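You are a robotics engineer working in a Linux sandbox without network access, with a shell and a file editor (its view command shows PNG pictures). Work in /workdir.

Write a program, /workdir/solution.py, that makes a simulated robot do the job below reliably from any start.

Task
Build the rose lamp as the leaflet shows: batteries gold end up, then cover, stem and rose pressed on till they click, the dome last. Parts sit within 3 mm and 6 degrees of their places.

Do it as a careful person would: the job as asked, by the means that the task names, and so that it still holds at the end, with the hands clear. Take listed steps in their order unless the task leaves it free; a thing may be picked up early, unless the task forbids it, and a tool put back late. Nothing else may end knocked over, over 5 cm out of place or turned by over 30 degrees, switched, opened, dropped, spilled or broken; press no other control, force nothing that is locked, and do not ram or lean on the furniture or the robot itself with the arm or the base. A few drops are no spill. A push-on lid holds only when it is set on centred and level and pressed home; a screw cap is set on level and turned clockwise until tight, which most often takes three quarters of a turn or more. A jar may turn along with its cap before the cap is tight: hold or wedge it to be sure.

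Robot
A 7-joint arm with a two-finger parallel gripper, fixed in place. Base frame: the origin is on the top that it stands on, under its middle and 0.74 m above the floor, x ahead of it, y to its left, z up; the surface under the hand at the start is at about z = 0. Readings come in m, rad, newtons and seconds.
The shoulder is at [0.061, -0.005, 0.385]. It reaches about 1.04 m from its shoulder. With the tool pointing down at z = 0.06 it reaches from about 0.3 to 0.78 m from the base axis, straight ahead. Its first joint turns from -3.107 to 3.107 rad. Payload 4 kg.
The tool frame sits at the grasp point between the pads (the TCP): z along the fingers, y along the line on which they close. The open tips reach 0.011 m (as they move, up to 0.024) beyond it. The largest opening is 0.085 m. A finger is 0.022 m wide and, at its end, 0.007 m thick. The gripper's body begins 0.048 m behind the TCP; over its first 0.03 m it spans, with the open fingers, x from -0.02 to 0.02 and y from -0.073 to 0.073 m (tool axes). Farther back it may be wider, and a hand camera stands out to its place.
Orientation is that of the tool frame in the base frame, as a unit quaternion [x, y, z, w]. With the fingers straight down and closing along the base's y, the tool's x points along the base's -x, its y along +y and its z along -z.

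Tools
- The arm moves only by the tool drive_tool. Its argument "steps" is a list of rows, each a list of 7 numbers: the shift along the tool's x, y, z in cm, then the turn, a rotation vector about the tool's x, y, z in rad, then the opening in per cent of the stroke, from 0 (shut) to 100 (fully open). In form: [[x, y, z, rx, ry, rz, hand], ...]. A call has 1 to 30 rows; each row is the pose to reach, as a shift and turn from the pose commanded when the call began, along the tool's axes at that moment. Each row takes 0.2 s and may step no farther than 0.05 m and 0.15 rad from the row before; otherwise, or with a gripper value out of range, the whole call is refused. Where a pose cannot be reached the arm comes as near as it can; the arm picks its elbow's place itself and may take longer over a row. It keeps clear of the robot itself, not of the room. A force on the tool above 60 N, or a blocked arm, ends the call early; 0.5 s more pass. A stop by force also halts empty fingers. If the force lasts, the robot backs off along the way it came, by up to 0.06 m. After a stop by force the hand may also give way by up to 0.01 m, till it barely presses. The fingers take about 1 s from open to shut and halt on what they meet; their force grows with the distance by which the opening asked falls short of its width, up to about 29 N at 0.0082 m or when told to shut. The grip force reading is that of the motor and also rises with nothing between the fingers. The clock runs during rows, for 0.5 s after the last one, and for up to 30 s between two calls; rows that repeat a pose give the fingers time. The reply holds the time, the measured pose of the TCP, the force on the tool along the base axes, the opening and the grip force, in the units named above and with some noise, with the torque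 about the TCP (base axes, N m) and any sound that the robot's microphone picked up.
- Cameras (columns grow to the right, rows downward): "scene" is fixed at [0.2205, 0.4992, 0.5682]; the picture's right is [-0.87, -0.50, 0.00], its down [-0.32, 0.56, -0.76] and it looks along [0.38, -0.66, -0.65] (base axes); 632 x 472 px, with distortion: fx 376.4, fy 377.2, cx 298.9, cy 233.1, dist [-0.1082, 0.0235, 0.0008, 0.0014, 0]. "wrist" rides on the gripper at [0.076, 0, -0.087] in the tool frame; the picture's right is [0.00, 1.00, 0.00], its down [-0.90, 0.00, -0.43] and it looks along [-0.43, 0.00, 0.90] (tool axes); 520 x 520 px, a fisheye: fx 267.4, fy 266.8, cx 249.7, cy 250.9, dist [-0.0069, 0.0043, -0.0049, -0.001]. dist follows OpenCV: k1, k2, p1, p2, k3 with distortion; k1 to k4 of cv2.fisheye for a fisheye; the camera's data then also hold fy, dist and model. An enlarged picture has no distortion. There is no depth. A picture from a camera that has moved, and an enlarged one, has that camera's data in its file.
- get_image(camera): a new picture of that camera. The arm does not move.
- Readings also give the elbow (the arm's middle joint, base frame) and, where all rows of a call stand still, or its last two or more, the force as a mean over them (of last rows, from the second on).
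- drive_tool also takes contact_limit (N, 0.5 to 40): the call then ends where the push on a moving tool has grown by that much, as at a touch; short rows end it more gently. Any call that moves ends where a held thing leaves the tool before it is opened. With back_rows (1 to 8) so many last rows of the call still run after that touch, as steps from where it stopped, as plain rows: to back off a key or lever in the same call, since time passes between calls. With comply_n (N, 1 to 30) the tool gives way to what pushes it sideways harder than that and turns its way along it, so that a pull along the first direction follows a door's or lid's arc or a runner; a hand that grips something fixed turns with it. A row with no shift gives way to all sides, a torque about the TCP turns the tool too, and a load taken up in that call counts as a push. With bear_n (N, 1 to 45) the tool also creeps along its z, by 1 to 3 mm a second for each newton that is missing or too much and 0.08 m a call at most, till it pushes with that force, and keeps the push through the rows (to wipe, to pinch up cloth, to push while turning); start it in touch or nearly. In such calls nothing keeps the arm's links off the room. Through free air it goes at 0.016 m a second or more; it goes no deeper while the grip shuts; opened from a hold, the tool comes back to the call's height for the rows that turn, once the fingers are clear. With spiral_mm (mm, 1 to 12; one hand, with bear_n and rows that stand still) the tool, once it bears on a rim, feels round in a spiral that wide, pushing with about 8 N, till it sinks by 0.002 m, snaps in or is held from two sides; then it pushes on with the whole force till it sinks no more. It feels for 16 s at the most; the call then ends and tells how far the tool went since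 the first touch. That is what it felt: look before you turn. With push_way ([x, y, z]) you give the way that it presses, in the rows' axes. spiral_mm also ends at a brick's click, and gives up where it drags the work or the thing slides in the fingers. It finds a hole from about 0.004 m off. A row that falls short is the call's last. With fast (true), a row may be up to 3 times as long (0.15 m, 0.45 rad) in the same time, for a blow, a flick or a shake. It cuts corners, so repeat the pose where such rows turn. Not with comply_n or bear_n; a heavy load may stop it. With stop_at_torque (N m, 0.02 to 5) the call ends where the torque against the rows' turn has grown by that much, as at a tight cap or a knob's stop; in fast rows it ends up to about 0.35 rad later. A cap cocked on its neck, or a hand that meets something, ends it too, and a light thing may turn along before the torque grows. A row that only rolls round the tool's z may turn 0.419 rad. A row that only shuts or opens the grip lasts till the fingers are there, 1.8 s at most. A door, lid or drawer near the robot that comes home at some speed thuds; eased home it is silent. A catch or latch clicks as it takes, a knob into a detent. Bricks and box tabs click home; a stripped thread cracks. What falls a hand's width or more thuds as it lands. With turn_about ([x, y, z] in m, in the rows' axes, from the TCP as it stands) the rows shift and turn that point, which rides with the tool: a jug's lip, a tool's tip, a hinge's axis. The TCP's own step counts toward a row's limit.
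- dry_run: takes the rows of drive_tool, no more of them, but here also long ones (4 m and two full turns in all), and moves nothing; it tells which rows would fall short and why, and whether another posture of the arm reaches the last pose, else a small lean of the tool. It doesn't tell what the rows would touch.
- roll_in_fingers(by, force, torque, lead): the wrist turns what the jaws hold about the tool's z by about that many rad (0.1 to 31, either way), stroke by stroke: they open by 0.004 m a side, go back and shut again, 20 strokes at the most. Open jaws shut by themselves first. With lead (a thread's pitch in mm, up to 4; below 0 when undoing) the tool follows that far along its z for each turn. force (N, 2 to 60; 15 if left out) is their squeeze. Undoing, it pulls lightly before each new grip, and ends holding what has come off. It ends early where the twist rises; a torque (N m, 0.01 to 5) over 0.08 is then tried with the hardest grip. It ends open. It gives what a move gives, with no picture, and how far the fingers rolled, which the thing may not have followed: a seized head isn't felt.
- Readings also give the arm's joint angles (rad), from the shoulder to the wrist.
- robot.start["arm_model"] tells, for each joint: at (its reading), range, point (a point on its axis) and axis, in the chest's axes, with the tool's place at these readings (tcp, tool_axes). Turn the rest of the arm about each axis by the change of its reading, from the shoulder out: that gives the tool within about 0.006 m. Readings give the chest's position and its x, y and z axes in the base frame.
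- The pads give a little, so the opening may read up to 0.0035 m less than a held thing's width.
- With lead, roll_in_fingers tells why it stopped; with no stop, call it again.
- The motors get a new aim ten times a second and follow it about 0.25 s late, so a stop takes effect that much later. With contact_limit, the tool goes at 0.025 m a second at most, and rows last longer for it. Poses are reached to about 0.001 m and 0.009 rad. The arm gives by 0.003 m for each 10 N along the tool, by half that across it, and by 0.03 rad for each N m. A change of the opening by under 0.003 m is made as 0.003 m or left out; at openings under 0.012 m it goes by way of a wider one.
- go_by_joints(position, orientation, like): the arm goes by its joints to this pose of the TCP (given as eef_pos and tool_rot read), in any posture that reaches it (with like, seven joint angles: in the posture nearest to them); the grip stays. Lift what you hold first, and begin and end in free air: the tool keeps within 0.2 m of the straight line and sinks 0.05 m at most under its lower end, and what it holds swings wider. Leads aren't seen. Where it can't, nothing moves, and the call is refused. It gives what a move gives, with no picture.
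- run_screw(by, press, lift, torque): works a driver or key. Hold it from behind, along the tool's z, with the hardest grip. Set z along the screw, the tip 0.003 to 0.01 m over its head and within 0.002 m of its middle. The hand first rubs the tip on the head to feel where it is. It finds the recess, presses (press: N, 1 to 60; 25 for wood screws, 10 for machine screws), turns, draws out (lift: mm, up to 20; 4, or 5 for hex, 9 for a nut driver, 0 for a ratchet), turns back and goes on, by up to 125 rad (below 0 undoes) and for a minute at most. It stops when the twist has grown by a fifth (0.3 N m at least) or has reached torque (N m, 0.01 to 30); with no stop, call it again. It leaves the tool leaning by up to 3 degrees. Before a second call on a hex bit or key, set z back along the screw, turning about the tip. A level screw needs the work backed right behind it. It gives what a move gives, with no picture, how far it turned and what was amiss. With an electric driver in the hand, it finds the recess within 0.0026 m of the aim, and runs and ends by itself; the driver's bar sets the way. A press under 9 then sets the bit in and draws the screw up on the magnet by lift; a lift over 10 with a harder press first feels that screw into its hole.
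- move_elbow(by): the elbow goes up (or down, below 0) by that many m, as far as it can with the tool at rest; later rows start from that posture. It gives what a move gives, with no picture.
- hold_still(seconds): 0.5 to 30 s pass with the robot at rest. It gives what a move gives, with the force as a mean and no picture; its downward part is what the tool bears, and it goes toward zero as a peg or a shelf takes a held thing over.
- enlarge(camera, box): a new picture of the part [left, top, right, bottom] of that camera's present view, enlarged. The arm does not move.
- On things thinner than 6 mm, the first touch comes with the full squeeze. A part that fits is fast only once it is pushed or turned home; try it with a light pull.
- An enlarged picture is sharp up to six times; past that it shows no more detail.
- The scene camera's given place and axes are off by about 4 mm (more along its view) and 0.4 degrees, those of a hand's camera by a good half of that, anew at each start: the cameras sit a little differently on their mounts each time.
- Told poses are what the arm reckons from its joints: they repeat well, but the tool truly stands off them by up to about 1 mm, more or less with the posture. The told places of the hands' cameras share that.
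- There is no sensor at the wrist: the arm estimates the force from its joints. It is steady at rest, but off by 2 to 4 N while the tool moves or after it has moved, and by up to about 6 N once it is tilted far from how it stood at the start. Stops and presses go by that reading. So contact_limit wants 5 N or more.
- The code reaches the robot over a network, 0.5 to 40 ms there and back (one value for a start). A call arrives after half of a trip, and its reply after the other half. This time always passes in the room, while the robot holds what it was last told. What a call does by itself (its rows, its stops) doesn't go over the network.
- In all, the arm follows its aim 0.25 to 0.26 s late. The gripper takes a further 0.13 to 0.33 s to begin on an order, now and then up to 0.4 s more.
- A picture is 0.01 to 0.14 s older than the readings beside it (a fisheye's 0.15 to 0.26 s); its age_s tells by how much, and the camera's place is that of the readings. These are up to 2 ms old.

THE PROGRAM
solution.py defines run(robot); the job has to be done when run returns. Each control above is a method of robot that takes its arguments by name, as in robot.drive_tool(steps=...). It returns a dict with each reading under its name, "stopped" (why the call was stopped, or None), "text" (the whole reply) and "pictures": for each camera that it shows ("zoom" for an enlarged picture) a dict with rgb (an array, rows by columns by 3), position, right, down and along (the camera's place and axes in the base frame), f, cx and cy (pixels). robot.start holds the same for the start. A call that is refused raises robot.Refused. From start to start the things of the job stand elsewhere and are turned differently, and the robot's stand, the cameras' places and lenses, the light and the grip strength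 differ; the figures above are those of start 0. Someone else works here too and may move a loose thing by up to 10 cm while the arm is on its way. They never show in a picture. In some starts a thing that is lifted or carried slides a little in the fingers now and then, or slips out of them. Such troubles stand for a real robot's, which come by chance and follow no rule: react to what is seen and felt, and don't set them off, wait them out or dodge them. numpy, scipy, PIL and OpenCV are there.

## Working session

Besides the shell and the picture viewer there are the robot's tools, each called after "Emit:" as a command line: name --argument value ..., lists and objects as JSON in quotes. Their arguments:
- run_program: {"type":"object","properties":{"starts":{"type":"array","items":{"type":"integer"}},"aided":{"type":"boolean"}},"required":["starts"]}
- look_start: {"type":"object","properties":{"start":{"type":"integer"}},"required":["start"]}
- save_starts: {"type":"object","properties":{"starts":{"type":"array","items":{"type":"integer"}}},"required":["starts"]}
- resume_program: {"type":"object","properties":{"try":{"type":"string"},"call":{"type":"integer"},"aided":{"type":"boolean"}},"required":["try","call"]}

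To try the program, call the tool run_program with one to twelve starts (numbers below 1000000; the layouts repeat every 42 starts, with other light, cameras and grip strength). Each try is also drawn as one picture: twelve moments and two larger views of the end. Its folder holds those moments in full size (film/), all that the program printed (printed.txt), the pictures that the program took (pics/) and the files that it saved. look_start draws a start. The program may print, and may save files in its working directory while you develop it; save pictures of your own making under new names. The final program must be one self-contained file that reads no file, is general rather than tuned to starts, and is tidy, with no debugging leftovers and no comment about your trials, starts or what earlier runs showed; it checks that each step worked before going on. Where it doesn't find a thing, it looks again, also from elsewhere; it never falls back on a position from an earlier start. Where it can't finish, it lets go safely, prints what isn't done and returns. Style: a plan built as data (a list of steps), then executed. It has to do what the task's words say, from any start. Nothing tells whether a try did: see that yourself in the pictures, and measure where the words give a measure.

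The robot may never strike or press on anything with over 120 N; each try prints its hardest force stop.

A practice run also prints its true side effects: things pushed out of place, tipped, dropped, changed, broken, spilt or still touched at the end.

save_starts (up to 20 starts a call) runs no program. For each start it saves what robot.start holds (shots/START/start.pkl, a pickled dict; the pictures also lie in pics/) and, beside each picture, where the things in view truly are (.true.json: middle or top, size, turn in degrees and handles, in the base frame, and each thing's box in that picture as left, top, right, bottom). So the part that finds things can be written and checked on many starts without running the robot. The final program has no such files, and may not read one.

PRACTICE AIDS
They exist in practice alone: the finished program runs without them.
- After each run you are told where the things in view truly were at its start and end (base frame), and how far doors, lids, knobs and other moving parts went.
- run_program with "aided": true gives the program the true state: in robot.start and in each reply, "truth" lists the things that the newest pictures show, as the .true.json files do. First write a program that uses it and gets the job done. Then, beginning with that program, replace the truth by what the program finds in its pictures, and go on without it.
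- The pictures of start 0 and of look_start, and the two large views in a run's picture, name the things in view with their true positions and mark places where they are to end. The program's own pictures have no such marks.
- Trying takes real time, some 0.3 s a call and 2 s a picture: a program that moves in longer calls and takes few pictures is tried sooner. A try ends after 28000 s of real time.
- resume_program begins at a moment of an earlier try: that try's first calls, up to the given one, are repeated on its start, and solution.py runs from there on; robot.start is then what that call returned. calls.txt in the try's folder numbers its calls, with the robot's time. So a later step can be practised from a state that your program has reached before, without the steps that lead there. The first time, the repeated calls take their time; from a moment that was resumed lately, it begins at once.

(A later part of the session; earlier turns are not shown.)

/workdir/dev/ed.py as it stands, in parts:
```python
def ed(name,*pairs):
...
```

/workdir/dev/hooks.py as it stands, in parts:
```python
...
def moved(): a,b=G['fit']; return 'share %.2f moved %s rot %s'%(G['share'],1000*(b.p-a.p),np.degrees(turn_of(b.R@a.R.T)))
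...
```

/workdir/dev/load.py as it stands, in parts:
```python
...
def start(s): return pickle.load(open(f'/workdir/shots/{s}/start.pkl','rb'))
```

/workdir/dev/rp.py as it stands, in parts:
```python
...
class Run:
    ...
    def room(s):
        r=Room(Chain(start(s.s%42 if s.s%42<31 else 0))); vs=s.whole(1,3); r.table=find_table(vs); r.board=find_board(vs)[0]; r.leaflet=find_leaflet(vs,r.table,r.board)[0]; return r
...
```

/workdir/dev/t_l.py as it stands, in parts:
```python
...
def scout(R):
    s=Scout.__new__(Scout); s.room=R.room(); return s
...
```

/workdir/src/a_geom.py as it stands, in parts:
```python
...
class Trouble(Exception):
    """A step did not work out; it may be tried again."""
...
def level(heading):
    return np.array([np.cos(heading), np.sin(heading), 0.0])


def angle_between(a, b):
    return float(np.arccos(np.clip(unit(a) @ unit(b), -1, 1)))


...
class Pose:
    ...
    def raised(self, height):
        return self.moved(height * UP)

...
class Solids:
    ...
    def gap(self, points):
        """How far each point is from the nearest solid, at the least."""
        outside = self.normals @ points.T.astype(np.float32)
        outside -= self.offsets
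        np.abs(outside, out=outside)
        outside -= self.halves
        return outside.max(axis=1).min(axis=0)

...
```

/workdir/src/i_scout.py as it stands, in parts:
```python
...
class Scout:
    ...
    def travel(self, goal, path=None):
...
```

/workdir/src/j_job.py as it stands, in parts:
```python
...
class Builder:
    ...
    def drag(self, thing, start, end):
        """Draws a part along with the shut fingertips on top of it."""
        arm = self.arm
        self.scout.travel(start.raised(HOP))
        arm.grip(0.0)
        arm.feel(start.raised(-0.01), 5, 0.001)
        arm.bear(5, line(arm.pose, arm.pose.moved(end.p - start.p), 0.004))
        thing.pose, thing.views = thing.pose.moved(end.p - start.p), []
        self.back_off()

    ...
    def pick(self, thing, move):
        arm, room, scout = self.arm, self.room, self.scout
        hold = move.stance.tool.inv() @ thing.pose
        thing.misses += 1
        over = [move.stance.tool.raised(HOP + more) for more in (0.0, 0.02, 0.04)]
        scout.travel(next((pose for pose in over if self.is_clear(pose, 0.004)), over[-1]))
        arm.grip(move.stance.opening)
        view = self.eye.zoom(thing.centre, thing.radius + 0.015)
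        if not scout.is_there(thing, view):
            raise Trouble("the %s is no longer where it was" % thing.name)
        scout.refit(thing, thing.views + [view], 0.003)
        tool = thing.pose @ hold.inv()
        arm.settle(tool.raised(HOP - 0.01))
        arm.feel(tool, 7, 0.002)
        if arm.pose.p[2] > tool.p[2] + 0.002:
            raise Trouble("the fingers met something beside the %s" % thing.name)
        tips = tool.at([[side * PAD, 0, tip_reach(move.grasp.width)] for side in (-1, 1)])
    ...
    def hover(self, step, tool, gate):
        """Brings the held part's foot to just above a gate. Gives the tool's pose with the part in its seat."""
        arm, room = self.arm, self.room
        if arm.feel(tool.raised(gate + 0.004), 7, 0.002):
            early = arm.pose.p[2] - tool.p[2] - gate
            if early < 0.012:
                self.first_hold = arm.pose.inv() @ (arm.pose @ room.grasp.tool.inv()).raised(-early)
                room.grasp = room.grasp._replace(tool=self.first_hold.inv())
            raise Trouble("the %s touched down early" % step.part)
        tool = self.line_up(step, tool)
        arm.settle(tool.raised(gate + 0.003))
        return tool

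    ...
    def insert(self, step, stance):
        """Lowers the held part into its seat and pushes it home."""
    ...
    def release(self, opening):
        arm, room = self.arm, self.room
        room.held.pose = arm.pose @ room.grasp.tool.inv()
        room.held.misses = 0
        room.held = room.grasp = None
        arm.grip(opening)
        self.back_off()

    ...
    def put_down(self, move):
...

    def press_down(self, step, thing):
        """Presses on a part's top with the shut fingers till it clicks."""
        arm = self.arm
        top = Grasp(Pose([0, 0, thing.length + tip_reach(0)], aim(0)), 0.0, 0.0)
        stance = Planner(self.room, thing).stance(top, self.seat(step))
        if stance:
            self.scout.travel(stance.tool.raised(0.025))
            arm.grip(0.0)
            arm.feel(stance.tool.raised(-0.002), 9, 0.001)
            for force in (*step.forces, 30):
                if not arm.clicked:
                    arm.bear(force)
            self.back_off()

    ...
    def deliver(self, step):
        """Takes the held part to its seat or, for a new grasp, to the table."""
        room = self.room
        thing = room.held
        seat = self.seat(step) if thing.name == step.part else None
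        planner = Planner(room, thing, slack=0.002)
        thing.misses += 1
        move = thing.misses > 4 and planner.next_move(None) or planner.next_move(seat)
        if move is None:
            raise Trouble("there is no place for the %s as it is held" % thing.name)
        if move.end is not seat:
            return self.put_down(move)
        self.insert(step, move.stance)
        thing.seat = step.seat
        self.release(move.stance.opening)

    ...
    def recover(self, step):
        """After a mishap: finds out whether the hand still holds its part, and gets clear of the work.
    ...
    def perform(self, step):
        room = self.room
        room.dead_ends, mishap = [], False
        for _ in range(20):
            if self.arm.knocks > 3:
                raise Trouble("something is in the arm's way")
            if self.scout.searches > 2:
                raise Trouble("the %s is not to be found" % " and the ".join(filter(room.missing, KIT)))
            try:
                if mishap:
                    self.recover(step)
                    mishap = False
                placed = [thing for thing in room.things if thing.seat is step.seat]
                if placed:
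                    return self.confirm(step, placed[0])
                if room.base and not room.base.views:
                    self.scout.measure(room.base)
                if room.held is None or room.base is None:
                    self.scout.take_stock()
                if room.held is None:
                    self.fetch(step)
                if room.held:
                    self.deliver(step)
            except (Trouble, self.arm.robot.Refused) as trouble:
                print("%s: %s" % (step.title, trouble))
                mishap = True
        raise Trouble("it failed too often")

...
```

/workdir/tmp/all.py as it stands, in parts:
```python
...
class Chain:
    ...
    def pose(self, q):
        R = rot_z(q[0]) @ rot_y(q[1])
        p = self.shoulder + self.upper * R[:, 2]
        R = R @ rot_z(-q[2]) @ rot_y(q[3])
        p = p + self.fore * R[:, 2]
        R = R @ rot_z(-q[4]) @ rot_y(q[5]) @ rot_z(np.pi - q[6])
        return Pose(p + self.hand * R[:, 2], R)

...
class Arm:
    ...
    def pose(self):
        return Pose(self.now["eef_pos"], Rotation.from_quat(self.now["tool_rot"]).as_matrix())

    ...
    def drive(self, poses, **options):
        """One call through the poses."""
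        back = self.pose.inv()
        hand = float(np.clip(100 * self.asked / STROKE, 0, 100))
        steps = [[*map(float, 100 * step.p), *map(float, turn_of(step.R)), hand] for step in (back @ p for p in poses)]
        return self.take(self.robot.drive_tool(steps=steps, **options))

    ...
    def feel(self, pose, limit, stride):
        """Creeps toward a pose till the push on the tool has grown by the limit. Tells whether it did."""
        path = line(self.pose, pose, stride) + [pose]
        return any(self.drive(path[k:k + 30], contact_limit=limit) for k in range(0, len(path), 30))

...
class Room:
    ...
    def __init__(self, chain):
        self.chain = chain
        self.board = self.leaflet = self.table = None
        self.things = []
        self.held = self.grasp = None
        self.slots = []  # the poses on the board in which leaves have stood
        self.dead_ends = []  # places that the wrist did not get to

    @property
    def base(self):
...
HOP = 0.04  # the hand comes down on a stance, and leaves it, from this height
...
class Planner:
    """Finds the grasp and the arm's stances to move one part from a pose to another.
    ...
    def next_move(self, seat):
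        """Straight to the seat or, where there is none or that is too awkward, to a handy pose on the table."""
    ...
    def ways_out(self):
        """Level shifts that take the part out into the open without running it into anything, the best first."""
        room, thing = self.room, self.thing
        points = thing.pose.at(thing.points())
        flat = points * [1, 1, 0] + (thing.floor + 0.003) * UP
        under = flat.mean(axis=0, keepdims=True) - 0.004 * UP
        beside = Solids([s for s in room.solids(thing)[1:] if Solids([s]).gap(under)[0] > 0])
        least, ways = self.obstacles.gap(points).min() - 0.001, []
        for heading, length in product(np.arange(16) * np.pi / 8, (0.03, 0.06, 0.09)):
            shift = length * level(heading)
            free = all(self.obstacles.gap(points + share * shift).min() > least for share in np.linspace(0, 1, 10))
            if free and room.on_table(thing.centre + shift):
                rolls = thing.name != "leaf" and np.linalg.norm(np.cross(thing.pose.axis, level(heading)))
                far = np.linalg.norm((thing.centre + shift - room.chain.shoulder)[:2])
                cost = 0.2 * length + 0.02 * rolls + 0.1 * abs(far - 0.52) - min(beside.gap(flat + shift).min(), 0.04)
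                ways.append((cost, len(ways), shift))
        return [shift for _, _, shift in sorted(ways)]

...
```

Emit:
run_program --starts '[60,44,45,46,49,50,56,57]' --aided true

```text
start 60: the program ran to its end; ended at 866 s after 559 calls; force stops 0; side effects: none; picture: runs/027_start60/film.png
truly, at the start (base frame, m): lamp base middle [0.257, 0.37, 0.02], turned 93.0 degrees; battery middle [0.19, 0.724, 0.025], turned -91.0 degrees; battery middle [0.071, 0.632, 0.025], turned 113.0 degrees; battery middle [0.21, 0.545, 0.029], turned -90.0 degrees; leaf pick middle [0.35, 0.655, 0.042], turned -90.0 degrees; leaf pick middle [0.35, 0.595, 0.042], turned -90.0 degrees; lamp dome middle [0.324, 0.176, 0.072], turned -160.0 degrees; battery cover middle [0.42, 0.55, 0.037], turned -90.0 degrees; light stem middle [0.28, 0.55, 0.029], turned -90.0 degrees; lamp rose middle [0.324, 0.734, 0.02], turned -3.0 degrees; rose lamp leaflet middle [0.584, 0.526, 0.133], turned -90.0 degrees
truly, at the end (base frame, m): lamp base middle [0.257, 0.37, 0.02], turned 93.0 degrees; battery middle [0.19, 0.724, 0.025], turned -91.0 degrees; battery middle [0.071, 0.632, 0.025], turned 113.0 degrees; battery middle [0.21, 0.545, 0.029], turned -90.0 degrees; leaf pick middle [0.254, 0.408, 0.058], turned 93.0 degrees; leaf pick middle [0.259, 0.332, 0.058], turned -88.0 degrees; lamp dome middle [0.324, 0.176, 0.072], turned -160.0 degrees; battery cover middle [0.42, 0.55, 0.037], turned -90.0 degrees; light stem middle [0.28, 0.55, 0.029], turned -90.0 degrees; lamp rose middle [0.324, 0.734, 0.02], turned -3.0 degrees; lamp parts board middle [0.32, 0.595, 0.009], turned -90.0 degrees; rose lamp leaflet middle [0.584, 0.526, 0.133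], turned -90.0 degrees
push leaf 1 into its slot: dropped
push leaf 1 into its slot: the leaf's tab does not find the slot

start 44: the program ran to its end; ended at 683 s after 442 calls; force stops 0; side effects: none; picture: runs/027_start44/film.png
truly, at the start (base frame, m): lamp base middle [0.488, 0.075, 0.02], turned 148.0 degrees; battery middle [0.636, 0.383, 0.025], turned -24.0 degrees; battery middle [0.516, 0.362, 0.025], turned 16.0 degrees; battery middle [0.708, 0.346, 0.025], turned 110.0 degrees; leaf pick middle [0.711, 0.216, 0.042], turned -135.0 degrees; leaf pick middle [0.668, 0.173, 0.042], turned -135.0 degrees; lamp dome middle [0.434, -0.127, 0.072], turned -106.0 degrees; battery cover middle [0.686, 0.092, 0.037], turned -135.0 degrees; light stem middle [0.587, 0.191, 0.029], turned -135.0 degrees; lamp rose middle [0.749, 0.166, 0.038], turned -130.0 degrees; lamp parts board middle [0.647, 0.194, 0.009], turned -135.0 degrees
truly, at the end (base frame, m): lamp base middle [0.488, 0.074, 0.02], turned 147.0 degrees; battery middle [0.636, 0.383, 0.025], turned -24.0 degrees; battery middle [0.516, 0.362, 0.025], turned 16.0 degrees; battery middle [0.708, 0.346, 0.025], turned 110.0 degrees; leaf pick middle [0.52, 0.054, 0.058], turned -35.0 degrees; leaf pick middle [0.455, 0.095, 0.058], turned 147.0 degrees; lamp dome middle [0.48, -0.19, 0.072], turned -106.0 degrees; battery cover middle [0.686, 0.092, 0.037], turned -135.0 degrees; light stem middle [0.587, 0.191, 0.029], turned -135.0 degrees; lamp rose middle [0.749, 0.166, 0.038], turned -130.0 degrees; lamp parts board middle [0.647, 0.194, 0.009], turned -135.0 degrees; rose lamp leaflet middle [0.763, -0.064, 0.133], turned -135.0 degrees
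push leaf 1 into its slot: dropped
push leaf 1 into its slot: no clear way leads there
push leaf 1 into its slot: the leaf's tab does not find the slot

start 45: the program ran to its end; ended at 1529 s after 850 calls; force stops 0; side effects: none; picture: runs/027_start45/film.png
truly, at the start (base frame, m): lamp base middle [0.463, 0.155, 0.02], turned -140.0 degrees; battery middle [0.57, 0.433, 0.025], turned 169.0 degrees; battery middle [0.482, 0.438, 0.025], turned -138.0 degrees; battery middle [0.72, 0.371, 0.025], turned 76.0 degrees; leaf pick middle [0.711, 0.286, 0.042], turned -135.0 degrees; leaf pick middle [0.668, 0.244, 0.042], turned -135.0 degrees; lamp dome middle [0.342, -0.043, 0.072], turned -155.0 degrees; battery cover middle [0.686, 0.162, 0.037], turned -135.0 degrees; light stem middle [0.789, 0.316, 0.006], turned 127.0 degrees; lamp rose middle [0.626, 0.21, 0.038], turned 70.0 degrees
truly, at the end (base frame, m): lamp base middle [0.463, 0.155, 0.02], turned -140.0 degrees; battery middle [0.57, 0.433, 0.025], turned 169.0 degrees; battery middle [0.482, 0.438, 0.025], turned -138.0 degrees; battery middle [0.72, 0.371, 0.025], turned 76.0 degrees; leaf pick middle [0.433, 0.131, 0.058], turned 40.0 degrees; leaf pick middle [0.493, 0.18, 0.058], turned 39.0 degrees; lamp dome middle [0.342, -0.043, 0.072], turned -155.0 degrees; battery cover middle [0.686, 0.163, 0.037], turned -135.0 degrees; light stem middle [0.789, 0.316, 0.006], turned 127.0 degrees; lamp rose middle [0.626, 0.21, 0.038], turned 71.0 degrees; lamp parts board middle [0.647, 0.265, 0.009], turned -135.0 degrees; rose lamp leaflet middle [0.75, -0.01, 0.133], turned -135.0 degrees
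push leaf 1 into its slot: dropped
push leaf 2 into its slot: dropped

start 46: the program ran to its end; ended at 515 s after 296 calls; force stops 0; side effects: none; picture: runs/027_start46/film.png
truly, at the start (base frame, m): lamp base middle [0.348, -0.142, 0.02], turned -5.0 degrees; battery middle [0.593, -0.013, 0.025], turned 165.0 degrees; battery middle [0.644, -0.039, 0.025], turned -40.0 degrees; battery middle [0.707, -0.136, 0.025], turned -10.0 degrees; leaf pick middle [0.605, -0.3, 0.042], turned -180.0 degrees; leaf pick middle [0.545, -0.3, 0.042], turned 180.0 degrees; lamp dome middle [0.182, -0.286, 0.072], turned -164.0 degrees; battery cover middle [0.5, -0.37, 0.037], turned 180.0 degrees; light stem middle [0.675, -0.237, 0.006], turned 94.0 degrees; lamp rose middle [0.589, -0.375, 0.038], turned 135.0 degrees; lamp parts board middle [0.545, -0.27, 0.009], turned -180.0 degrees; rose lamp leaflet middle [0.45, -0.533, 0.133], turned -179.0 degrees
truly, at the end (base frame, m): lamp base middle [0.348, -0.142, 0.02], turned -5.0 degrees; battery middle [0.593, -0.013, 0.025], turned 165.0 degrees; battery middle [0.644, -0.039, 0.025], turned -40.0 degrees; battery middle [0.707, -0.136, 0.025], turned -10.0 degrees; leaf pick middle [0.309, -0.139, 0.058], turned -6.0 degrees; leaf pick middle [0.643, -0.349, 0.019], turned 6.0 degrees; lamp dome middle [0.182, -0.286, 0.072], turned -164.0 degrees; battery cover middle [0.5, -0.37, 0.037], turned 180.0 degrees; light stem middle [0.675, -0.237, 0.006], turned 94.0 degrees; lamp rose middle [0.589, -0.375, 0.038], turned 135.0 degrees; lamp parts board middle [0.545, -0.27, 0.009], turned 180.0 degrees; rose lamp leaflet middle [0.45, -0.533, 0.133], turned -179.0 degrees
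push leaf 1 into its slot: dropped
push leaf 2 into its slot: there is no place for the leaf as it is held
Stopped: it failed too often. Not done: push leaf 2 into its slot.

start 49: the program ran to its end; ended at 805 s after 484 calls; force stops 0; side effects: none; picture: runs/027_start49/film.png
truly, at the start (base frame, m): lamp base middle [0.216, 0.285, 0.02], turned 172.0 degrees; battery middle [0.166, 0.644, 0.025], turned 55.0 degrees; battery middle [0.232, 0.671, 0.025], turned 102.0 degrees; battery middle [0.313, 0.703, 0.025], turned 10.0 degrees; leaf pick middle [0.35, 0.605, 0.042], turned -90.0 degrees; leaf pick middle [0.35, 0.545, 0.042], turned -90.0 degrees; lamp dome middle [0.374, 0.213, 0.072], turned 90.0 degrees; battery cover middle [0.42, 0.5, 0.037], turned -90.0 degrees; light stem middle [0.421, 0.672, 0.006], turned 166.0 degrees; lamp rose middle [0.303, 0.497, 0.038], turned 4.0 degrees; rose lamp leaflet middle [0.579, 0.472, 0.133], turned -90.0 degrees
truly, at the end (base frame, m): lamp base middle [0.216, 0.285, 0.02], turned 172.0 degrees; battery middle [0.166, 0.644, 0.025], turned 55.0 degrees; battery middle [0.07, 0.529, 0.025], turned -153.0 degrees; battery middle [0.313, 0.703, 0.025], turned 10.0 degrees; leaf pick middle [0.178, 0.291, 0.058], turned 172.0 degrees; leaf pick middle [0.255, 0.28, 0.058], turned -8.0 degrees; lamp dome middle [0.374, 0.213, 0.072], turned 90.0 degrees; battery cover middle [0.42, 0.5, 0.037], turned -90.0 degrees; light stem middle [0.421, 0.672, 0.006], turned 166.0 degrees; lamp rose middle [0.303, 0.497, 0.038], turned 4.0 degrees; lamp parts board middle [0.32, 0.545, 0.009], turned -90.0 degrees
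push leaf 1 into its slot: dropped

start 50: the program ran to its end; ended at 713 s after 471 calls; force stops 0; side effects: none; picture: runs/027_start50/film.png
truly, at the start (base frame, m): lamp base middle [0.335, 0.173, 0.02], turned 4.0 degrees; battery middle [0.599, 0.414, 0.025], turned 151.0 degrees; battery middle [0.412, 0.43, 0.025], turned -96.0 degrees; battery middle [0.447, 0.352, 0.025], turned 88.0 degrees; leaf pick middle [0.64, 0.286, 0.042], turned -135.0 degrees; leaf pick middle [0.598, 0.244, 0.042], turned -135.0 degrees; lamp dome middle [0.401, -0.036, 0.072], turned -125.0 degrees; battery cover middle [0.615, 0.163, 0.037], turned -135.0 degrees; light stem middle [0.516, 0.262, 0.029], turned -135.0 degrees; lamp rose middle [0.574, 0.467, 0.02], turned -168.0 degrees; rose lamp leaflet middle [0.693, 0.007, 0.133], turned -135.0 degrees; lamp parts board middle [0.576, 0.265, 0.009], turned -135.0 degrees
truly, at the end (base frame, m): lamp base middle [0.335, 0.173, 0.02], turned 4.0 degrees; battery middle [0.599, 0.414, 0.025], turned 151.0 degrees; battery middle [0.412, 0.43, 0.025], turned -96.0 degrees; battery middle [0.447, 0.352, 0.025], turned 88.0 degrees; leaf pick middle [0.373, 0.175, 0.058], turned 3.0 degrees; leaf pick middle [0.296, 0.171, 0.058], turned -176.0 degrees; lamp dome middle [0.401, -0.036, 0.072], turned -125.0 degrees; battery cover middle [0.615, 0.162, 0.037], turned -135.0 degrees; light stem middle [0.516, 0.262, 0.029], turned -135.0 degrees; lamp rose middle [0.574, 0.467, 0.02], turned -168.0 degrees; lamp parts board middle [0.576, 0.265, 0.009], turned -135.0 degrees; rose lamp leaflet middle [0.693, 0.007, 0.133], turned -135.0 degrees
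push leaf 1 into its slot: dropped

start 56: the program ran to its end; ended at 654 s after 404 calls; force stops 0; side effects: none; picture: runs/027_start56/film.png
truly, at the start (base frame, m): lamp base middle [0.4, 0.112, 0.02], turned -115.0 degrees; battery middle [0.626, 0.383, 0.025], turned 151.0 degrees; battery middle [0.455, 0.403, 0.025], turned 61.0 degrees; battery middle [0.465, 0.303, 0.025], turned 118.0 degrees; leaf pick middle [0.675, 0.251, 0.042], turned -135.0 degrees; leaf pick middle [0.633, 0.209, 0.042], turned -135.0 degrees; lamp dome middle [0.411, -0.105, 0.072], turned -55.0 degrees; battery cover middle [0.651, 0.127, 0.037], turned -135.0 degrees; light stem middle [0.552, 0.226, 0.029], turned -135.0 degrees; lamp rose middle [0.692, 0.369, 0.02], turned -114.0 degrees; lamp parts board middle [0.612, 0.23, 0.009], turned -135.0 degrees; rose lamp leaflet middle [0.728, -0.028, 0.133], turned -135.0 degrees
truly, at the end (base frame, m): lamp base middle [0.4, 0.112, 0.02], turned -115.0 degrees; battery middle [0.626, 0.383, 0.025], turned 151.0 degrees; battery middle [0.455, 0.403, 0.025], turned 61.0 degrees; battery middle [0.465, 0.303, 0.025], turned 118.0 degrees; leaf pick middle [0.678, 0.3, 0.019], turned 40.0 degrees; leaf pick middle [0.416, 0.147, 0.058], turned 64.0 degrees; lamp dome middle [0.411, -0.105, 0.072], turned -55.0 degrees; battery cover middle [0.651, 0.127, 0.037], turned -135.0 degrees; light stem middle [0.552, 0.226, 0.029], turned -135.0 degrees; lamp rose middle [0.692, 0.369, 0.02], turned -114.0 degrees; lamp parts board middle [0.612, 0.23, 0.009], turned -135.0 degrees; rose lamp leaflet middle [0.728, -0.028, 0.133], turned -135.0 degrees
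push leaf 1 into its slot: dropped
push leaf 2 into its slot: there is no place for the leaf as it is held
Stopped: it failed too often. Not done: push leaf 2 into its slot.

start 57: the program ran to its end; ended at 822 s after 514 calls; force stops 0; side effects: none; picture: runs/027_start57/film.png
truly, at the start (base frame, m): lamp base middle [0.409, 0.171, 0.02], turned -146.0 degrees; battery middle [0.468, 0.548, 0.025], turned 163.0 degrees; battery middle [0.478, 0.459, 0.025], turned -164.0 degrees; battery middle [0.705, 0.42, 0.025], turned -168.0 degrees; leaf pick middle [0.675, 0.322, 0.042], turned -135.0 degrees; leaf pick middle [0.633, 0.279, 0.042], turned -135.0 degrees; lamp dome middle [0.399, -0.03, 0.072], turned 131.0 degrees; battery cover middle [0.651, 0.198, 0.037], turned -135.0 degrees; light stem middle [0.732, 0.363, 0.006], turned -75.0 degrees; lamp rose middle [0.518, 0.392, 0.038], turned -47.0 degrees; rose lamp leaflet middle [0.742, 0.059, 0.133], turned -135.0 degrees; lamp parts board middle [0.612, 0.3, 0.009], turned -135.0 degrees
truly, at the end (base frame, m): lamp base middle [0.409, 0.171, 0.02], turned -146.0 degrees; battery middle [0.468, 0.548, 0.025], turned 163.0 degrees; battery middle [0.478, 0.459, 0.025], turned -164.0 degrees; battery middle [0.705, 0.42, 0.025], turned -168.0 degrees; leaf pick middle [0.377, 0.15, 0.058], turned -146.0 degrees; leaf pick middle [0.441, 0.193, 0.058], turned 34.0 degrees; lamp dome middle [0.399, -0.03, 0.072], turned 131.0 degrees; battery cover middle [0.677, 0.212, 0.037], turned -136.0 degrees; light stem middle [0.732, 0.363, 0.006], turned -75.0 degrees; lamp rose middle [0.518, 0.392, 0.038], turned -47.0 degrees; lamp parts board middle [0.612, 0.3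, 0.009], turned -135.0 degrees; rose lamp leaflet middle [0.742, 0.059, 0.133], turned -135.0 degrees
push leaf 1 into its slot: dropped
```

```bash
cd /workdir && for s in 60 44 45 46 49 50 56 57; do echo "== $s"; grep "pick \|TROUBLE\|DROPPED\|drag\|inserted\|put down\|limit': 5\|measure leaf" runs/027_start$s/log.txt | sed "s/ rot \[[^]]*\]//; s/drive_tool //; s/ [0-9]*\/[0-9]*s\]/]/; s/{'contact_limit': 5}.*/tap/;s/F \[.*//; s/ease [-0-9.]* //; s/measure leaf True//" | awk '/DROPPED/{f=1} f' | grep -v "TROUBLE dropped" | awk '/tap$/{t++;next} {k=substr($0,index($0,"]")); if(k==last) next; last=k; if(t)printf "(%d taps) ",t; t=0; print}' | cut -c1-100; done
```

```text
== 60
[101 p24] DROPPED leaf board at [169.7 529.4 133.1]
[138 p35]    floor 0.018 share 0.66 err[ 0.5 -0.3  0. ] tilt 0/0 yaw 89/-90.0 
[138 p35]   pick leaf w2 c0.1 lean 10 roll -0 op 18 to [259.1 331.6  22. ]
[157 p36] DROPPED leaf free at [538.9 204.1 133. ]
[190 p45]    floor 0.0 share 0.62 err[ 2.1 -0.4 -1.3] tilt 69/67 yaw -22/0.0 
[190 p45]   pick leaf w14 c0.3 lean 12 roll -5 op 30 to [418.  378.8   2. ]
[205 p46]   put down c0.3 lean 10 roll 0 op 30 [418.  378.8   2. ] [-0.5  0.9  0. ]
(1 taps) [245 p55]    floor 0.0 share 0.72 err[ 0.8 -1.2 -0. ] tilt 90/91 yaw 119/-60.0 
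[245 p55]   pick leaf w40 c0.6 lean 40 roll -0 op 56 to [259.1 331.6  22. ]
(12 taps) [332 p60] TROUBLE the leaf's tab does not find the slot
(2 taps) [360 p64]   inserted False left [ 0.5 -0.5  0. ] 
[424 p78]    floor 0.0 share 0.73 err[ 0.3 -0.4 -0. ] tilt 90/91 yaw 105/105.0 
[424 p78]   pick leaf w14 c0.4 lean 0 roll 0 op 30 to [550. 206.   2.]
(1 taps) [439 p79]   put down c0.6 lean 0 roll 0 op 30 [550. 206.   2.] [-0. -1.  0.]
[500 p87]    floor 0.0 share 0.57 err[ 1.1 -0.7 -0. ] tilt 90/91 yaw -89/-89.0 
[500 p87]   pick leaf w40 c0.9 lean 50 roll 0 op 56 to [255.4 407.   22. ]
(1 taps) [545 p92]   inserted False left [ 0.2  0.2 -0.4] 
== 44
[112 p26] DROPPED leaf free at [598.8  20.1 131.8]
[143 p36]    floor 0.018 share 0.68 err[-1.   0.2 -0. ] tilt 0/0 yaw 45/-135.0 
[143 p36]   pick leaf w2 c0.1 lean 0 roll -0 op 18 to [520.4  54.7  22. ]
[162 p37] DROPPED leaf board at [499.8 259.1 132.4]
[199 p48]    floor 0.018 share 0.66 err[-0.5 -0.7  0.5] tilt 68/66 yaw -53/-45.0 
[199 p48]   pick leaf w40 c0.4 lean 19 roll -6 op 56 to [520.4  54.7  22. ]
[211 p49] TROUBLE no clear way leads there
(11 taps) [287 p53] TROUBLE the leaf's tab does not find the slot
(3 taps) [322 p57]   inserted False left [-0.3  0.7  1.1] 
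[355 p65]    floor 0.0 share 0.57 err[ 0.  -0.8 -0. ] tilt 90/91 yaw 56/56.0 
[355 p65]   pick leaf w40 c0.4 lean 30 roll -0 op 56 to [455.7  93.9  22. ]
(6 taps) [426 p70]   inserted False left [-1.7  1.4  0.5] 
== 45
[86 p20] DROPPED leaf base at [440.7 208.8 132.5]
[134 p34]    floor 0.0 share 0.75 err[-0.1 -0.8 -0.1] tilt 58/59 yaw -29/118.0 
[134 p34]   pick leaf w40 c0.8 lean 30 roll -15 op 56 to [492.5 179.   22. ]
(1 taps) [165 p39]   inserted False left [ 0.   0.1 -0.2] 
[214 p52]    floor 0.018 share 0.69 err[-0.3  0.1 -0. ] tilt 0/0 yaw 45/-135.0 
[214 p52]   pick leaf w2 c0.1 lean 10 roll -0 op 18 to [433.9 131.   22. ]
[233 p53] DROPPED leaf base at [525.1 111.6 134.1]
[282 p67]    floor 0.0 share 0.65 err[ 0.2 -0.3  0.6] tilt 76/75 yaw -163/-64.0 
[288 p69]    floor 0.0 share 0.66 err[ 0.6 -0.2  0.6] tilt 76/75 yaw -163/-64.0 
[288 p69]   drag leaf [521.1 108.8  60.4] [ 42.4 -42.4   0. ]
[295 p69]   dragged [ 0.2 -0.2 21.1]
[327 p77]    floor 0.0 share 0.74 err[ 0.2 -0.2 -0.3] tilt 76/76 yaw -161/-61.0 
[337 p79]    floor 0.0 share 0.66 err[-0.2 -0.4 -0.3] tilt 76/76 yaw -161/-61.0 
[337 p79]   drag leaf [520.4 108.4  58.9] [ 42.4 -42.4   0. ]
[344 p79]   dragged [-0.6 -0.4 31. ]
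[372 p87]    floor 0.0 share 0.68 err[-0.3 -0.6  0. ] tilt 79/78 yaw -153/-50.0 
[378 p89]    floor 0.0 share 0.75 err[-0.4 -0.7  0. ] tilt 79/78 yaw -153/-50.0 
[378 p89]   drag leaf [522.5 106.2  53.2] [ 42.4 -42.4   0. ]
[387 p89]   dragged [ 0.4  0.1 32.6]
[417 p97]    floor 0.0 share 0.66 err[-0.2 -0.6  0.1] tilt 77/78 yaw -153/-50.0 
[425 p99]    floor 0.0 share 0.62 err[-0.3 -0.6  0.1] tilt 77/78 yaw -153/-50.0 
[425 p99]   drag leaf [522.6 106.3  48.5] [ 42.4 -42.4   0. ]
(1 taps) [432 p99]   dragged [-0.3  0.  32.7]
[458 p107]    floor 0.0 share 0.68 err[-0.1 -0.2  0.5] tilt 77/78 yaw -150/-48.0 
[464 p109]    floor 0.0 share 0.75 err[ 0.  -0.3  0.5] tilt 77/78 yaw -151/-48.0 
[464 p109]   drag leaf [522.1 107.4  53.9] [ 42.4 -42.4   0. ]
[473 p109]   dragged [-0.1  0.1 30.2]
[503 p117]    floor 0.0 share 0.77 err[-0.1 -0.4 -0.1] tilt 77/78 yaw -150/-47.0 
[509 p119]    floor 0.0 share 0.74 err[ 0.1 -0.2 -0.1] tilt 77/78 yaw -150/-47.0 
[509 p119]   drag leaf [522.2 107.4  53.3] [ 42.4 -42.4   0. ]
[516 p119]   dragged [-0.1 -0.5 27.6]
[544 p127]    floor 0.0 share 0.81 err[ 0.1 -0.4 -0.1] tilt 76/78 yaw -150/-47.0 
[552 p129]    floor 0.0 share 0.79 err[ 0.1 -0.3 -0.1] tilt 76/78 yaw -150/-47.0 
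[552 p129]   drag leaf [522.2 107.3  53.4] [ 42.4 -42.4   0. ]
(1 taps) [561 p129]   dragged [ 0.5 -0.4 27.2]
[589 p137]    floor 0.0 share 0.77 err[-0.  -0.1  0.3] tilt 76/78 yaw -149/-47.0 
[595 p139]    floor 0.0 share 0.74 err[-0.1 -0.   0.3] tilt 76/78 yaw -149/-47.0 
[595 p139]   drag leaf [522.1 107.4  53.8] [ 42.4 -42.4   0. ]
(1 taps) [602 p139]   dragged [ 0.9 -0.5 27.8]
[641 p149]    floor 0.0 share 0.70 err[0.  0.1 0.3] tilt 78/78 yaw -150/-47.0 
[647 p151]    floor 0.0 share 0.72 err[ 0.1 -0.1  0.3] tilt 78/78 yaw -150/-47.0 
[647 p151]   drag leaf [522.2 107.4  53.3] [ 42.4 -42.4   0. ]
(1 taps) [654 p151]   dragged [-0.5 -0.1 30.7]
[680 p159]    floor 0.0 share 0.62 err[-0.4 -0.1 -0.3] tilt 80/78 yaw -151/-46.0 
[686 p161]    floor 0.0 share 0.62 err[-0.5  0.4 -0.3] tilt 80/78 yaw -150/-46.0 
[686 p161]   drag leaf [521.5 108.   47.2] [ 42.4 -42.4   0. ]
[695 p161]   dragged [-0.2 -0.  34.1]
[723 p169]    floor 0.0 share 0.70 err[0.2 0.  0.3] tilt 89/88 yaw -138/-37.0 
[729 p171]    floor 0.0 share 0.66 err[ 0.4 -0.1  0.3] tilt 89/88 yaw -138/-37.0 
[729 p171]   pick leaf w14 c2.1 lean 8 roll -8 op 21 to [308.8 458.    2. ]
[738 p172]   put down c0.3 lean 0 roll -0 op 30 [308.8 458.    2. ] [ 0.9 -0.5  0. ]
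[775 p181]    floor 0.0 share 0.63 err[ 0.1 -0.8 -0. ] tilt 90/91 yaw -30/-30.0 
[775 p181]   pick leaf w40 c1.2 lean 60 roll 0 op 56 to [433.9 131.   22. ]
(5 taps) [834 p186]   inserted False left [-0.8 -0.4  0.3] 
== 46
[96 p20] DROPPED leaf board at [ 642.6 -341.1  134.6]
[130 p30]    floor 0.018 share 0.59 err[-0.4 -0.3  1. ] tilt 90/90 yaw 167/6.0 
[136 p32]    floor 0.018 share 0.74 err[-0.6 -0.5 -0. ] tilt 0/0 yaw 1/180.0 
[136 p32]   pick leaf w2 c0.2 lean 20 roll 0 op 18 to [ 309.7 -139.2   22. ]
[154 p33] DROPPED leaf board at [ 494.8 -127.9  133.8]
[187 p43]    floor 0.018 share 0.47 err[ 0.1 -0.5  1. ] tilt 90/90 yaw -79/140.0 
[187 p43]   pick leaf w40 c0.9 lean 50 roll -0 op 56 to [ 309.7 -139.2   22. ]
(1 taps) [225 p48]   inserted False left [-0.  -0.1 -0.3] 
[258 p57]    floor 0.018 share 0.64 err[-0.4 -0.5  1. ] tilt 90/90 yaw 167/6.0 
[258 p57]   pick leaf w14 c0.1 lean 0 roll 0 op 30 to [580.  44.   2.]
[271 p58] TROUBLE there is no place for the leaf as it is held
[291 p58] TROUBLE it failed too often
== 49
[94 p20] DROPPED leaf free at [397. 328. 134.]
[129 p30]    floor 0.018 share 0.75 err[-0.1 -0.2 -0. ] tilt 0/0 yaw 90/-90.0 
[129 p30]   pick leaf w2 c0.1 lean 10 roll 0 op 18 to [254.2 280.2  22. ]
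[149 p31] DROPPED leaf board at [212.7 651.1 133.7]
[206 p47]    floor 0.0 share 0.59 err[ 0.1 -0.3 -0. ] tilt 90/91 yaw -43/136.0 
[206 p47]   pick leaf w14 c0.4 lean 0 roll -0 op 30 to [ 34. 530.   2.]
(1 taps) [219 p48]   put down c0.7 lean 0 roll 0 op 30 [ 34. 530.   2.] [1. 0. 0.]
[269 p60]    floor 0.0 share 0.57 err[ 0.3 -0.4 -0. ] tilt 90/91 yaw 1/180.0 
[269 p60]   pick leaf w40 c0.8 lean 50 roll 0 op 56 to [254.2 280.2  22. ]
(3 taps) [309 p65]   inserted False left [ 1.3 -0.2 -0.1] 
[353 p76]    floor 0.0 share 0.78 err[ 0.4 -0.3 -0.8] tilt 70/71 yaw -48/-90.0 
[353 p76]   pick battery w14 c0.1 lean 0 roll -0 op 30 to [ 70. 530.   0.]
[364 p77]   put down c0.1 lean 0 roll -0 op 30 [ 70. 530.   0.] [0. 0. 1.]
(1 taps) [402 p85]    floor 0.0 share 0.68 err[ 0.3 -0.4 -0.8] tilt 70/71 yaw -48/-90.0 
[402 p85]   pick leaf w40 c1.1 lean 41 roll -16 op 56 to [179.2 290.5  22. ]
(7 taps) [470 p90]   inserted False left [-1.3  0.  -2.2] 
== 50
[105 p20] DROPPED leaf free at [330.1 468.7 133.5]
[143 p30]    floor 0.018 share 0.80 err[-0.1 -0.4 -0. ] tilt 0/0 yaw 45/-135.0 
[143 p30]   pick leaf w2 c0.2 lean 20 roll 0 op 18 to [297.  170.1  22. ]
[162 p31] DROPPED leaf free at [517.9  58.3 134.5]
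[211 p44]    floor 0.0 share 0.54 err[ 1.  -0.6 -0. ] tilt 90/91 yaw 47/-132.0 
[211 p44]   pick leaf w14 c0.2 lean 0 roll 0 op 30 to [352.  561.2   2. ]
(1 taps) [224 p45]   put down c0.6 lean 0 roll 0 op 30 [352.  561.2   2. ] [ 0.5 -0.9  0. ]
[256 p53]    floor 0.0 share 0.58 err[ 0.7  0.  -0. ] tilt 90/91 yaw -60/120.0 
[256 p53]   pick leaf w40 c0.5 lean 40 roll 0 op 56 to [297.  170.1  22. ]
(1 taps) [303 p58]   inserted False left [-0.7 -0.  -0.4] 
[347 p67]    floor 0.0 share 0.64 err[-0.1 -0.4 -0. ] tilt 90/91 yaw -47/-47.0 
[347 p67]   pick leaf w14 c0.4 lean 10 roll -0 op 30 to [328.  408.8   2. ]
(1 taps) [368 p68]   put down c0.7 lean 10 roll -0 op 30 [328.  408.8   2. ] [-0.5  0.9  0. ]
(1 taps) [422 p76]    floor 0.0 share 0.65 err[ 0.8 -0.1 -0. ] tilt 90/91 yaw 120/120.0 
[422 p76]   pick leaf w40 c0.9 lean 50 roll -0 op 56 to [372.2 175.5  22. ]
(1 taps) [455 p81]   inserted False left [ 0.2  0.3 -0.4] 
== 56
[179 p42] DROPPED leaf board at [519.4 176.9 134.3]
[213 p52]    floor 0.018 share 0.66 err[0.6 0.6 0. ] tilt 0/0 yaw 45/-135.0 
[213 p52]   pick leaf w2 c0.1 lean 10 roll -0 op 18 to [416.6 147.2  22. ]
[230 p53] DROPPED leaf board at [674.  298.  133.5]
[263 p63]    floor 0.0 share 0.77 err[ 0.1 -0.2 -0.2] tilt 67/68 yaw 84/-135.0 
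[263 p63]   pick leaf w40 c1.0 lean 39 roll 15 op 56 to [416.6 147.2  22. ]
(5 taps) [321 p68]   inserted False left [ 0.5 -0.6 -0.2] 
[367 p81]    floor 0.018 share 0.53 err[ 0.1 -0.1  1. ] tilt 90/90 yaw -157/40.0 
[367 p81]   pick leaf w14 c0.2 lean 10 roll 0 op 30 to [431.2 482.    2. ]
[380 p82] TROUBLE there is no place for the leaf as it is held
[399 p82] TROUBLE it failed too often
== 57
[116 p25] DROPPED leaf free at [343.9 386.7 131.6]
[156 p37]    floor 0.018 share 0.53 err[-0.7 -1.4  0. ] tilt 0/0 yaw 46/-135.0 
[156 p37]   pick leaf w2 c0.1 lean 0 roll 0 op 18 to [440.2 192.   22. ]
[173 p38] DROPPED leaf board at [465.2 363.5 131.8]
[212 p49]    floor 0.0 share 0.60 err[-0.5 -0.5 -0. ] tilt 90/91 yaw -137/-138.0 
[212 p49]   pick leaf w14 c0.3 lean 0 roll 0 op 30 to [352.  561.2   2. ]
(1 taps) [223 p50]   put down c0.8 lean 0 roll 0 op 30 [352.  561.2   2. ] [ 0.5 -0.9  0. ]
(1 taps) [254 p57]    floor 0.0 share 0.56 err[-0.8 -1.2 -0. ] tilt 90/91 yaw -60/-60.0 
[254 p57]   pick leaf w40 c0.8 lean 50 roll 0 op 56 to [440.2 192.   22. ]
[295 p62]   inserted False left [ 0.1  0.2 -0.3] 
[354 p77]    floor 0.0 share 0.69 err[-0.6 -1.2 -0.3] tilt 67/67 yaw -13/-45.0 
[354 p77]   pick leaf w14 c0.6 lean 16 roll -9 op 30 to [388.  378.8   2. ]
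[364 p78]   put down c0.3 lean 10 roll -0 op 30 [388.  378.8   2. ] [-0.5  0.9  0. ]
(1 taps) [406 p87]    floor 0.0 share 0.73 err[-0.8 -1.2 -0. ] tilt 90/91 yaw 121/-59.0 
[406 p87]   pick leaf w40 c0.8 lean 50 roll -0 op 56 to [377.8 149.4  22. ]
(11 taps) [502 p92]   inserted False left [-2.4 -1.1 -0.5] 
```

```bash
cd /workdir && cat > tmp/e.py <<'EOF'
import sys; sys.path.insert(0,'/workdir/dev')
from ed import ed
ed('h',('                rolls = thing.name != "leaf"','                ways.append'),'''                rolls = np.linalg.norm(np.cross(thing.pose.axis, level(heading)))
                far = np.linalg.norm((thing.centre + shift - room.chain.shoulder)[:2])
                tried = sum(angle_between(shift, other) < 0.6 for other in room.drags)
                cost = (0.2 * length + 0.02 * rolls + 0.1 * abs(far - 0.52) + 0.03 * tried
                        - min(beside.gap(flat + shift).min(), 0.04))
''')
ed('g','''did not get to
''','''did not get to
        self.drags = []  # the shifts by which parts were drawn along
''')
ed('j','''        arm = self.arm
        self.scout.travel(start.raised(HOP))
''','''        arm, shift = self.arm, end.p - start.p
        self.room.drags.append(shift)
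        self.scout.travel(start.raised(HOP))
''','arm.pose.moved(end.p - start.p)','arm.pose.moved(shift)','thing.pose.moved(end.p - start.p)','thing.pose.moved(shift)',
'room.dead_ends, mishap = [], False','room.dead_ends, room.drags, mishap = [], [], False',
('        planner = Planner(room, thing, slack=0.002)','        if move.end is not seat'),'''        thing.misses += 1
        move = self.place_for(seat if thing.misses <= 4 else None)
        if move is None:
            self.set_down()
            raise Trouble("there was no good place for the %s as it was held" % thing.name)
''',
'''    def press_down(self''','''    def set_down(self):
        """Lowers the held part onto whatever is under it and lets go of it there."""
        arm = self.arm
        self.room.held.views = []
        arm.feel(arm.pose.raised(-arm.pose.p[2]), 5, 0.002)
        self.release(arm.opening + 0.01)

    def place_for(self, seat):
        """The best move for the held part, or None."""
        moves = (Planner(self.room, self.room.held, slack=slack).next_move(seat) for slack in (0.002, 0.005))
        return next(filter(None, moves), None)

    def press_down(self''',
('        arm, room = self.arm, self.room\n        try:\n            self.recover(step)','\n\ndef run'),'''        try:
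            self.recover(step)
            move = self.room.held and self.place_for(None)
            if move:
                self.put_down(move)
        finally:
            if self.room.held:
                self.set_down()
''')
EOF
python3 tmp/e.py; ./build.sh dev/hooks.py dev/flat.py; python3 -c "import solution"; sed -n '/def deliver/,/def confirm/p' src/j_job.py
```

```text
    def deliver(self, step):
        """Takes the held part to its seat or, for a new grasp, to the table."""
        room = self.room
        thing = room.held
        seat = self.seat(step) if thing.name == step.part else None
        thing.misses += 1
        move = self.place_for(seat if thing.misses <= 4 else None)
        if move is None:
            self.set_down()
            raise Trouble("there was no good place for the %s as it was held" % thing.name)
        if move.end is not seat:
            return self.put_down(move)
        self.insert(step, move.stance)
        thing.seat = step.seat
        self.release(move.stance.opening)

    def confirm(self, step, thing):
```

Emit:
run_program --starts '[45,46,56]' --aided true

```text
start 45: the program ran to its end; ended at 713 s after 441 calls; force stops 0; side effects: none; picture: runs/028_start45/film.png
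truly, at the start (base frame, m): lamp base middle [0.463, 0.155, 0.02], turned -140.0 degrees; battery middle [0.57, 0.433, 0.025], turned 169.0 degrees; battery middle [0.482, 0.438, 0.025], turned -138.0 degrees; battery middle [0.72, 0.371, 0.025], turned 76.0 degrees; leaf pick middle [0.711, 0.286, 0.042], turned -135.0 degrees; leaf pick middle [0.668, 0.244, 0.042], turned -135.0 degrees; lamp dome middle [0.342, -0.043, 0.072], turned -155.0 degrees; battery cover middle [0.686, 0.162, 0.037], turned -135.0 degrees; light stem middle [0.789, 0.316, 0.006], turned 127.0 degrees; lamp rose middle [0.626, 0.21, 0.038], turned 70.0 degrees
truly, at the end (base frame, m): lamp base middle [0.463, 0.155, 0.02], turned -140.0 degrees; battery middle [0.57, 0.433, 0.025], turned 169.0 degrees; battery middle [0.482, 0.438, 0.025], turned -138.0 degrees; battery middle [0.72, 0.371, 0.025], turned 76.0 degrees; leaf pick middle [0.433, 0.131, 0.058], turned 41.0 degrees; leaf pick middle [0.493, 0.18, 0.058], turned -140.0 degrees; lamp dome middle [0.342, -0.043, 0.072], turned -155.0 degrees; battery cover middle [0.686, 0.162, 0.037], turned -135.0 degrees; light stem middle [0.789, 0.316, 0.006], turned 127.0 degrees; lamp rose middle [0.626, 0.21, 0.038], turned 70.0 degrees; lamp parts board middle [0.647, 0.265, 0.009], turned -135.0 degrees; rose lamp leaflet middle [0.75, -0.01, 0.133], turned -135.0 degrees
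push leaf 1 into its slot: dropped

start 46: the program ran to its end; ended at 950 s after 552 calls; force stops 0; side effects: none; picture: runs/028_start46/film.png
truly, at the start (base frame, m): lamp base middle [0.348, -0.142, 0.02], turned -5.0 degrees; battery middle [0.593, -0.013, 0.025], turned 165.0 degrees; battery middle [0.644, -0.039, 0.025], turned -40.0 degrees; battery middle [0.707, -0.136, 0.025], turned -10.0 degrees; leaf pick middle [0.605, -0.3, 0.042], turned -180.0 degrees; leaf pick middle [0.545, -0.3, 0.042], turned 180.0 degrees; lamp dome middle [0.182, -0.286, 0.072], turned -164.0 degrees; battery cover middle [0.5, -0.37, 0.037], turned 180.0 degrees; light stem middle [0.675, -0.237, 0.006], turned 94.0 degrees; lamp rose middle [0.589, -0.375, 0.038], turned 135.0 degrees; lamp parts board middle [0.545, -0.27, 0.009], turned -180.0 degrees; rose lamp leaflet middle [0.45, -0.533, 0.133], turned -179.0 degrees
truly, at the end (base frame, m): lamp base middle [0.348, -0.142, 0.02], turned -5.0 degrees; battery middle [0.593, -0.013, 0.025], turned 165.0 degrees; battery middle [0.644, -0.039, 0.025], turned -40.0 degrees; battery middle [0.707, -0.136, 0.025], turned -10.0 degrees; leaf pick middle [0.309, -0.139, 0.058], turned 175.0 degrees; leaf pick middle [0.386, -0.146, 0.058], turned 174.0 degrees; lamp dome middle [0.182, -0.286, 0.072], turned -164.0 degrees; battery cover middle [0.5, -0.37, 0.037], turned 180.0 degrees; light stem middle [0.675, -0.237, 0.006], turned 94.0 degrees; lamp rose middle [0.589, -0.375, 0.038], turned 135.0 degrees; lamp parts board middle [0.545, -0.27, 0.009], turned 180.0 degrees; rose lamp leaflet middle [0.45, -0.533, 0.133], turned -179.0 degrees
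push leaf 1 into its slot: dropped

start 56: the program ran to its end; ended at 904 s after 568 calls; force stops 0; side effects: none; picture: runs/028_start56/film.png
truly, at the start (base frame, m): lamp base middle [0.4, 0.112, 0.02], turned -115.0 degrees; battery middle [0.626, 0.383, 0.025], turned 151.0 degrees; battery middle [0.455, 0.403, 0.025], turned 61.0 degrees; battery middle [0.465, 0.303, 0.025], turned 118.0 degrees; leaf pick middle [0.675, 0.251, 0.042], turned -135.0 degrees; leaf pick middle [0.633, 0.209, 0.042], turned -135.0 degrees; lamp dome middle [0.411, -0.105, 0.072], turned -55.0 degrees; battery cover middle [0.651, 0.127, 0.037], turned -135.0 degrees; light stem middle [0.552, 0.226, 0.029], turned -135.0 degrees; lamp rose middle [0.692, 0.369, 0.02], turned -114.0 degrees; lamp parts board middle [0.612, 0.23, 0.009], turned -135.0 degrees; rose lamp leaflet middle [0.728, -0.028, 0.133], turned -135.0 degrees
truly, at the end (base frame, m): lamp base middle [0.371, 0.195, 0.02], turned -116.0 degrees; battery middle [0.626, 0.383, 0.025], turned 151.0 degrees; battery middle [0.455, 0.403, 0.025], turned 61.0 degrees; battery middle [0.465, 0.303, 0.025], turned 118.0 degrees; leaf pick middle [0.354, 0.16, 0.058], turned 63.0 degrees; leaf pick middle [0.388, 0.229, 0.058], turned -117.0 degrees; lamp dome middle [0.411, -0.105, 0.072], turned -55.0 degrees; battery cover middle [0.651, 0.127, 0.037], turned -135.0 degrees; light stem middle [0.552, 0.226, 0.029], turned -135.0 degrees; lamp rose middle [0.692, 0.369, 0.02], turned -114.0 degrees; lamp parts board middle [0.612, 0.23, 0.009], turned -135.0 degrees; rose lamp leaflet middle [0.728, -0.028, 0.133], turned -135.0 degrees
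push leaf 1 into its slot: dropped
push leaf 1 into its slot: the leaf can't be got at
push leaf 2 into its slot: dropped
```

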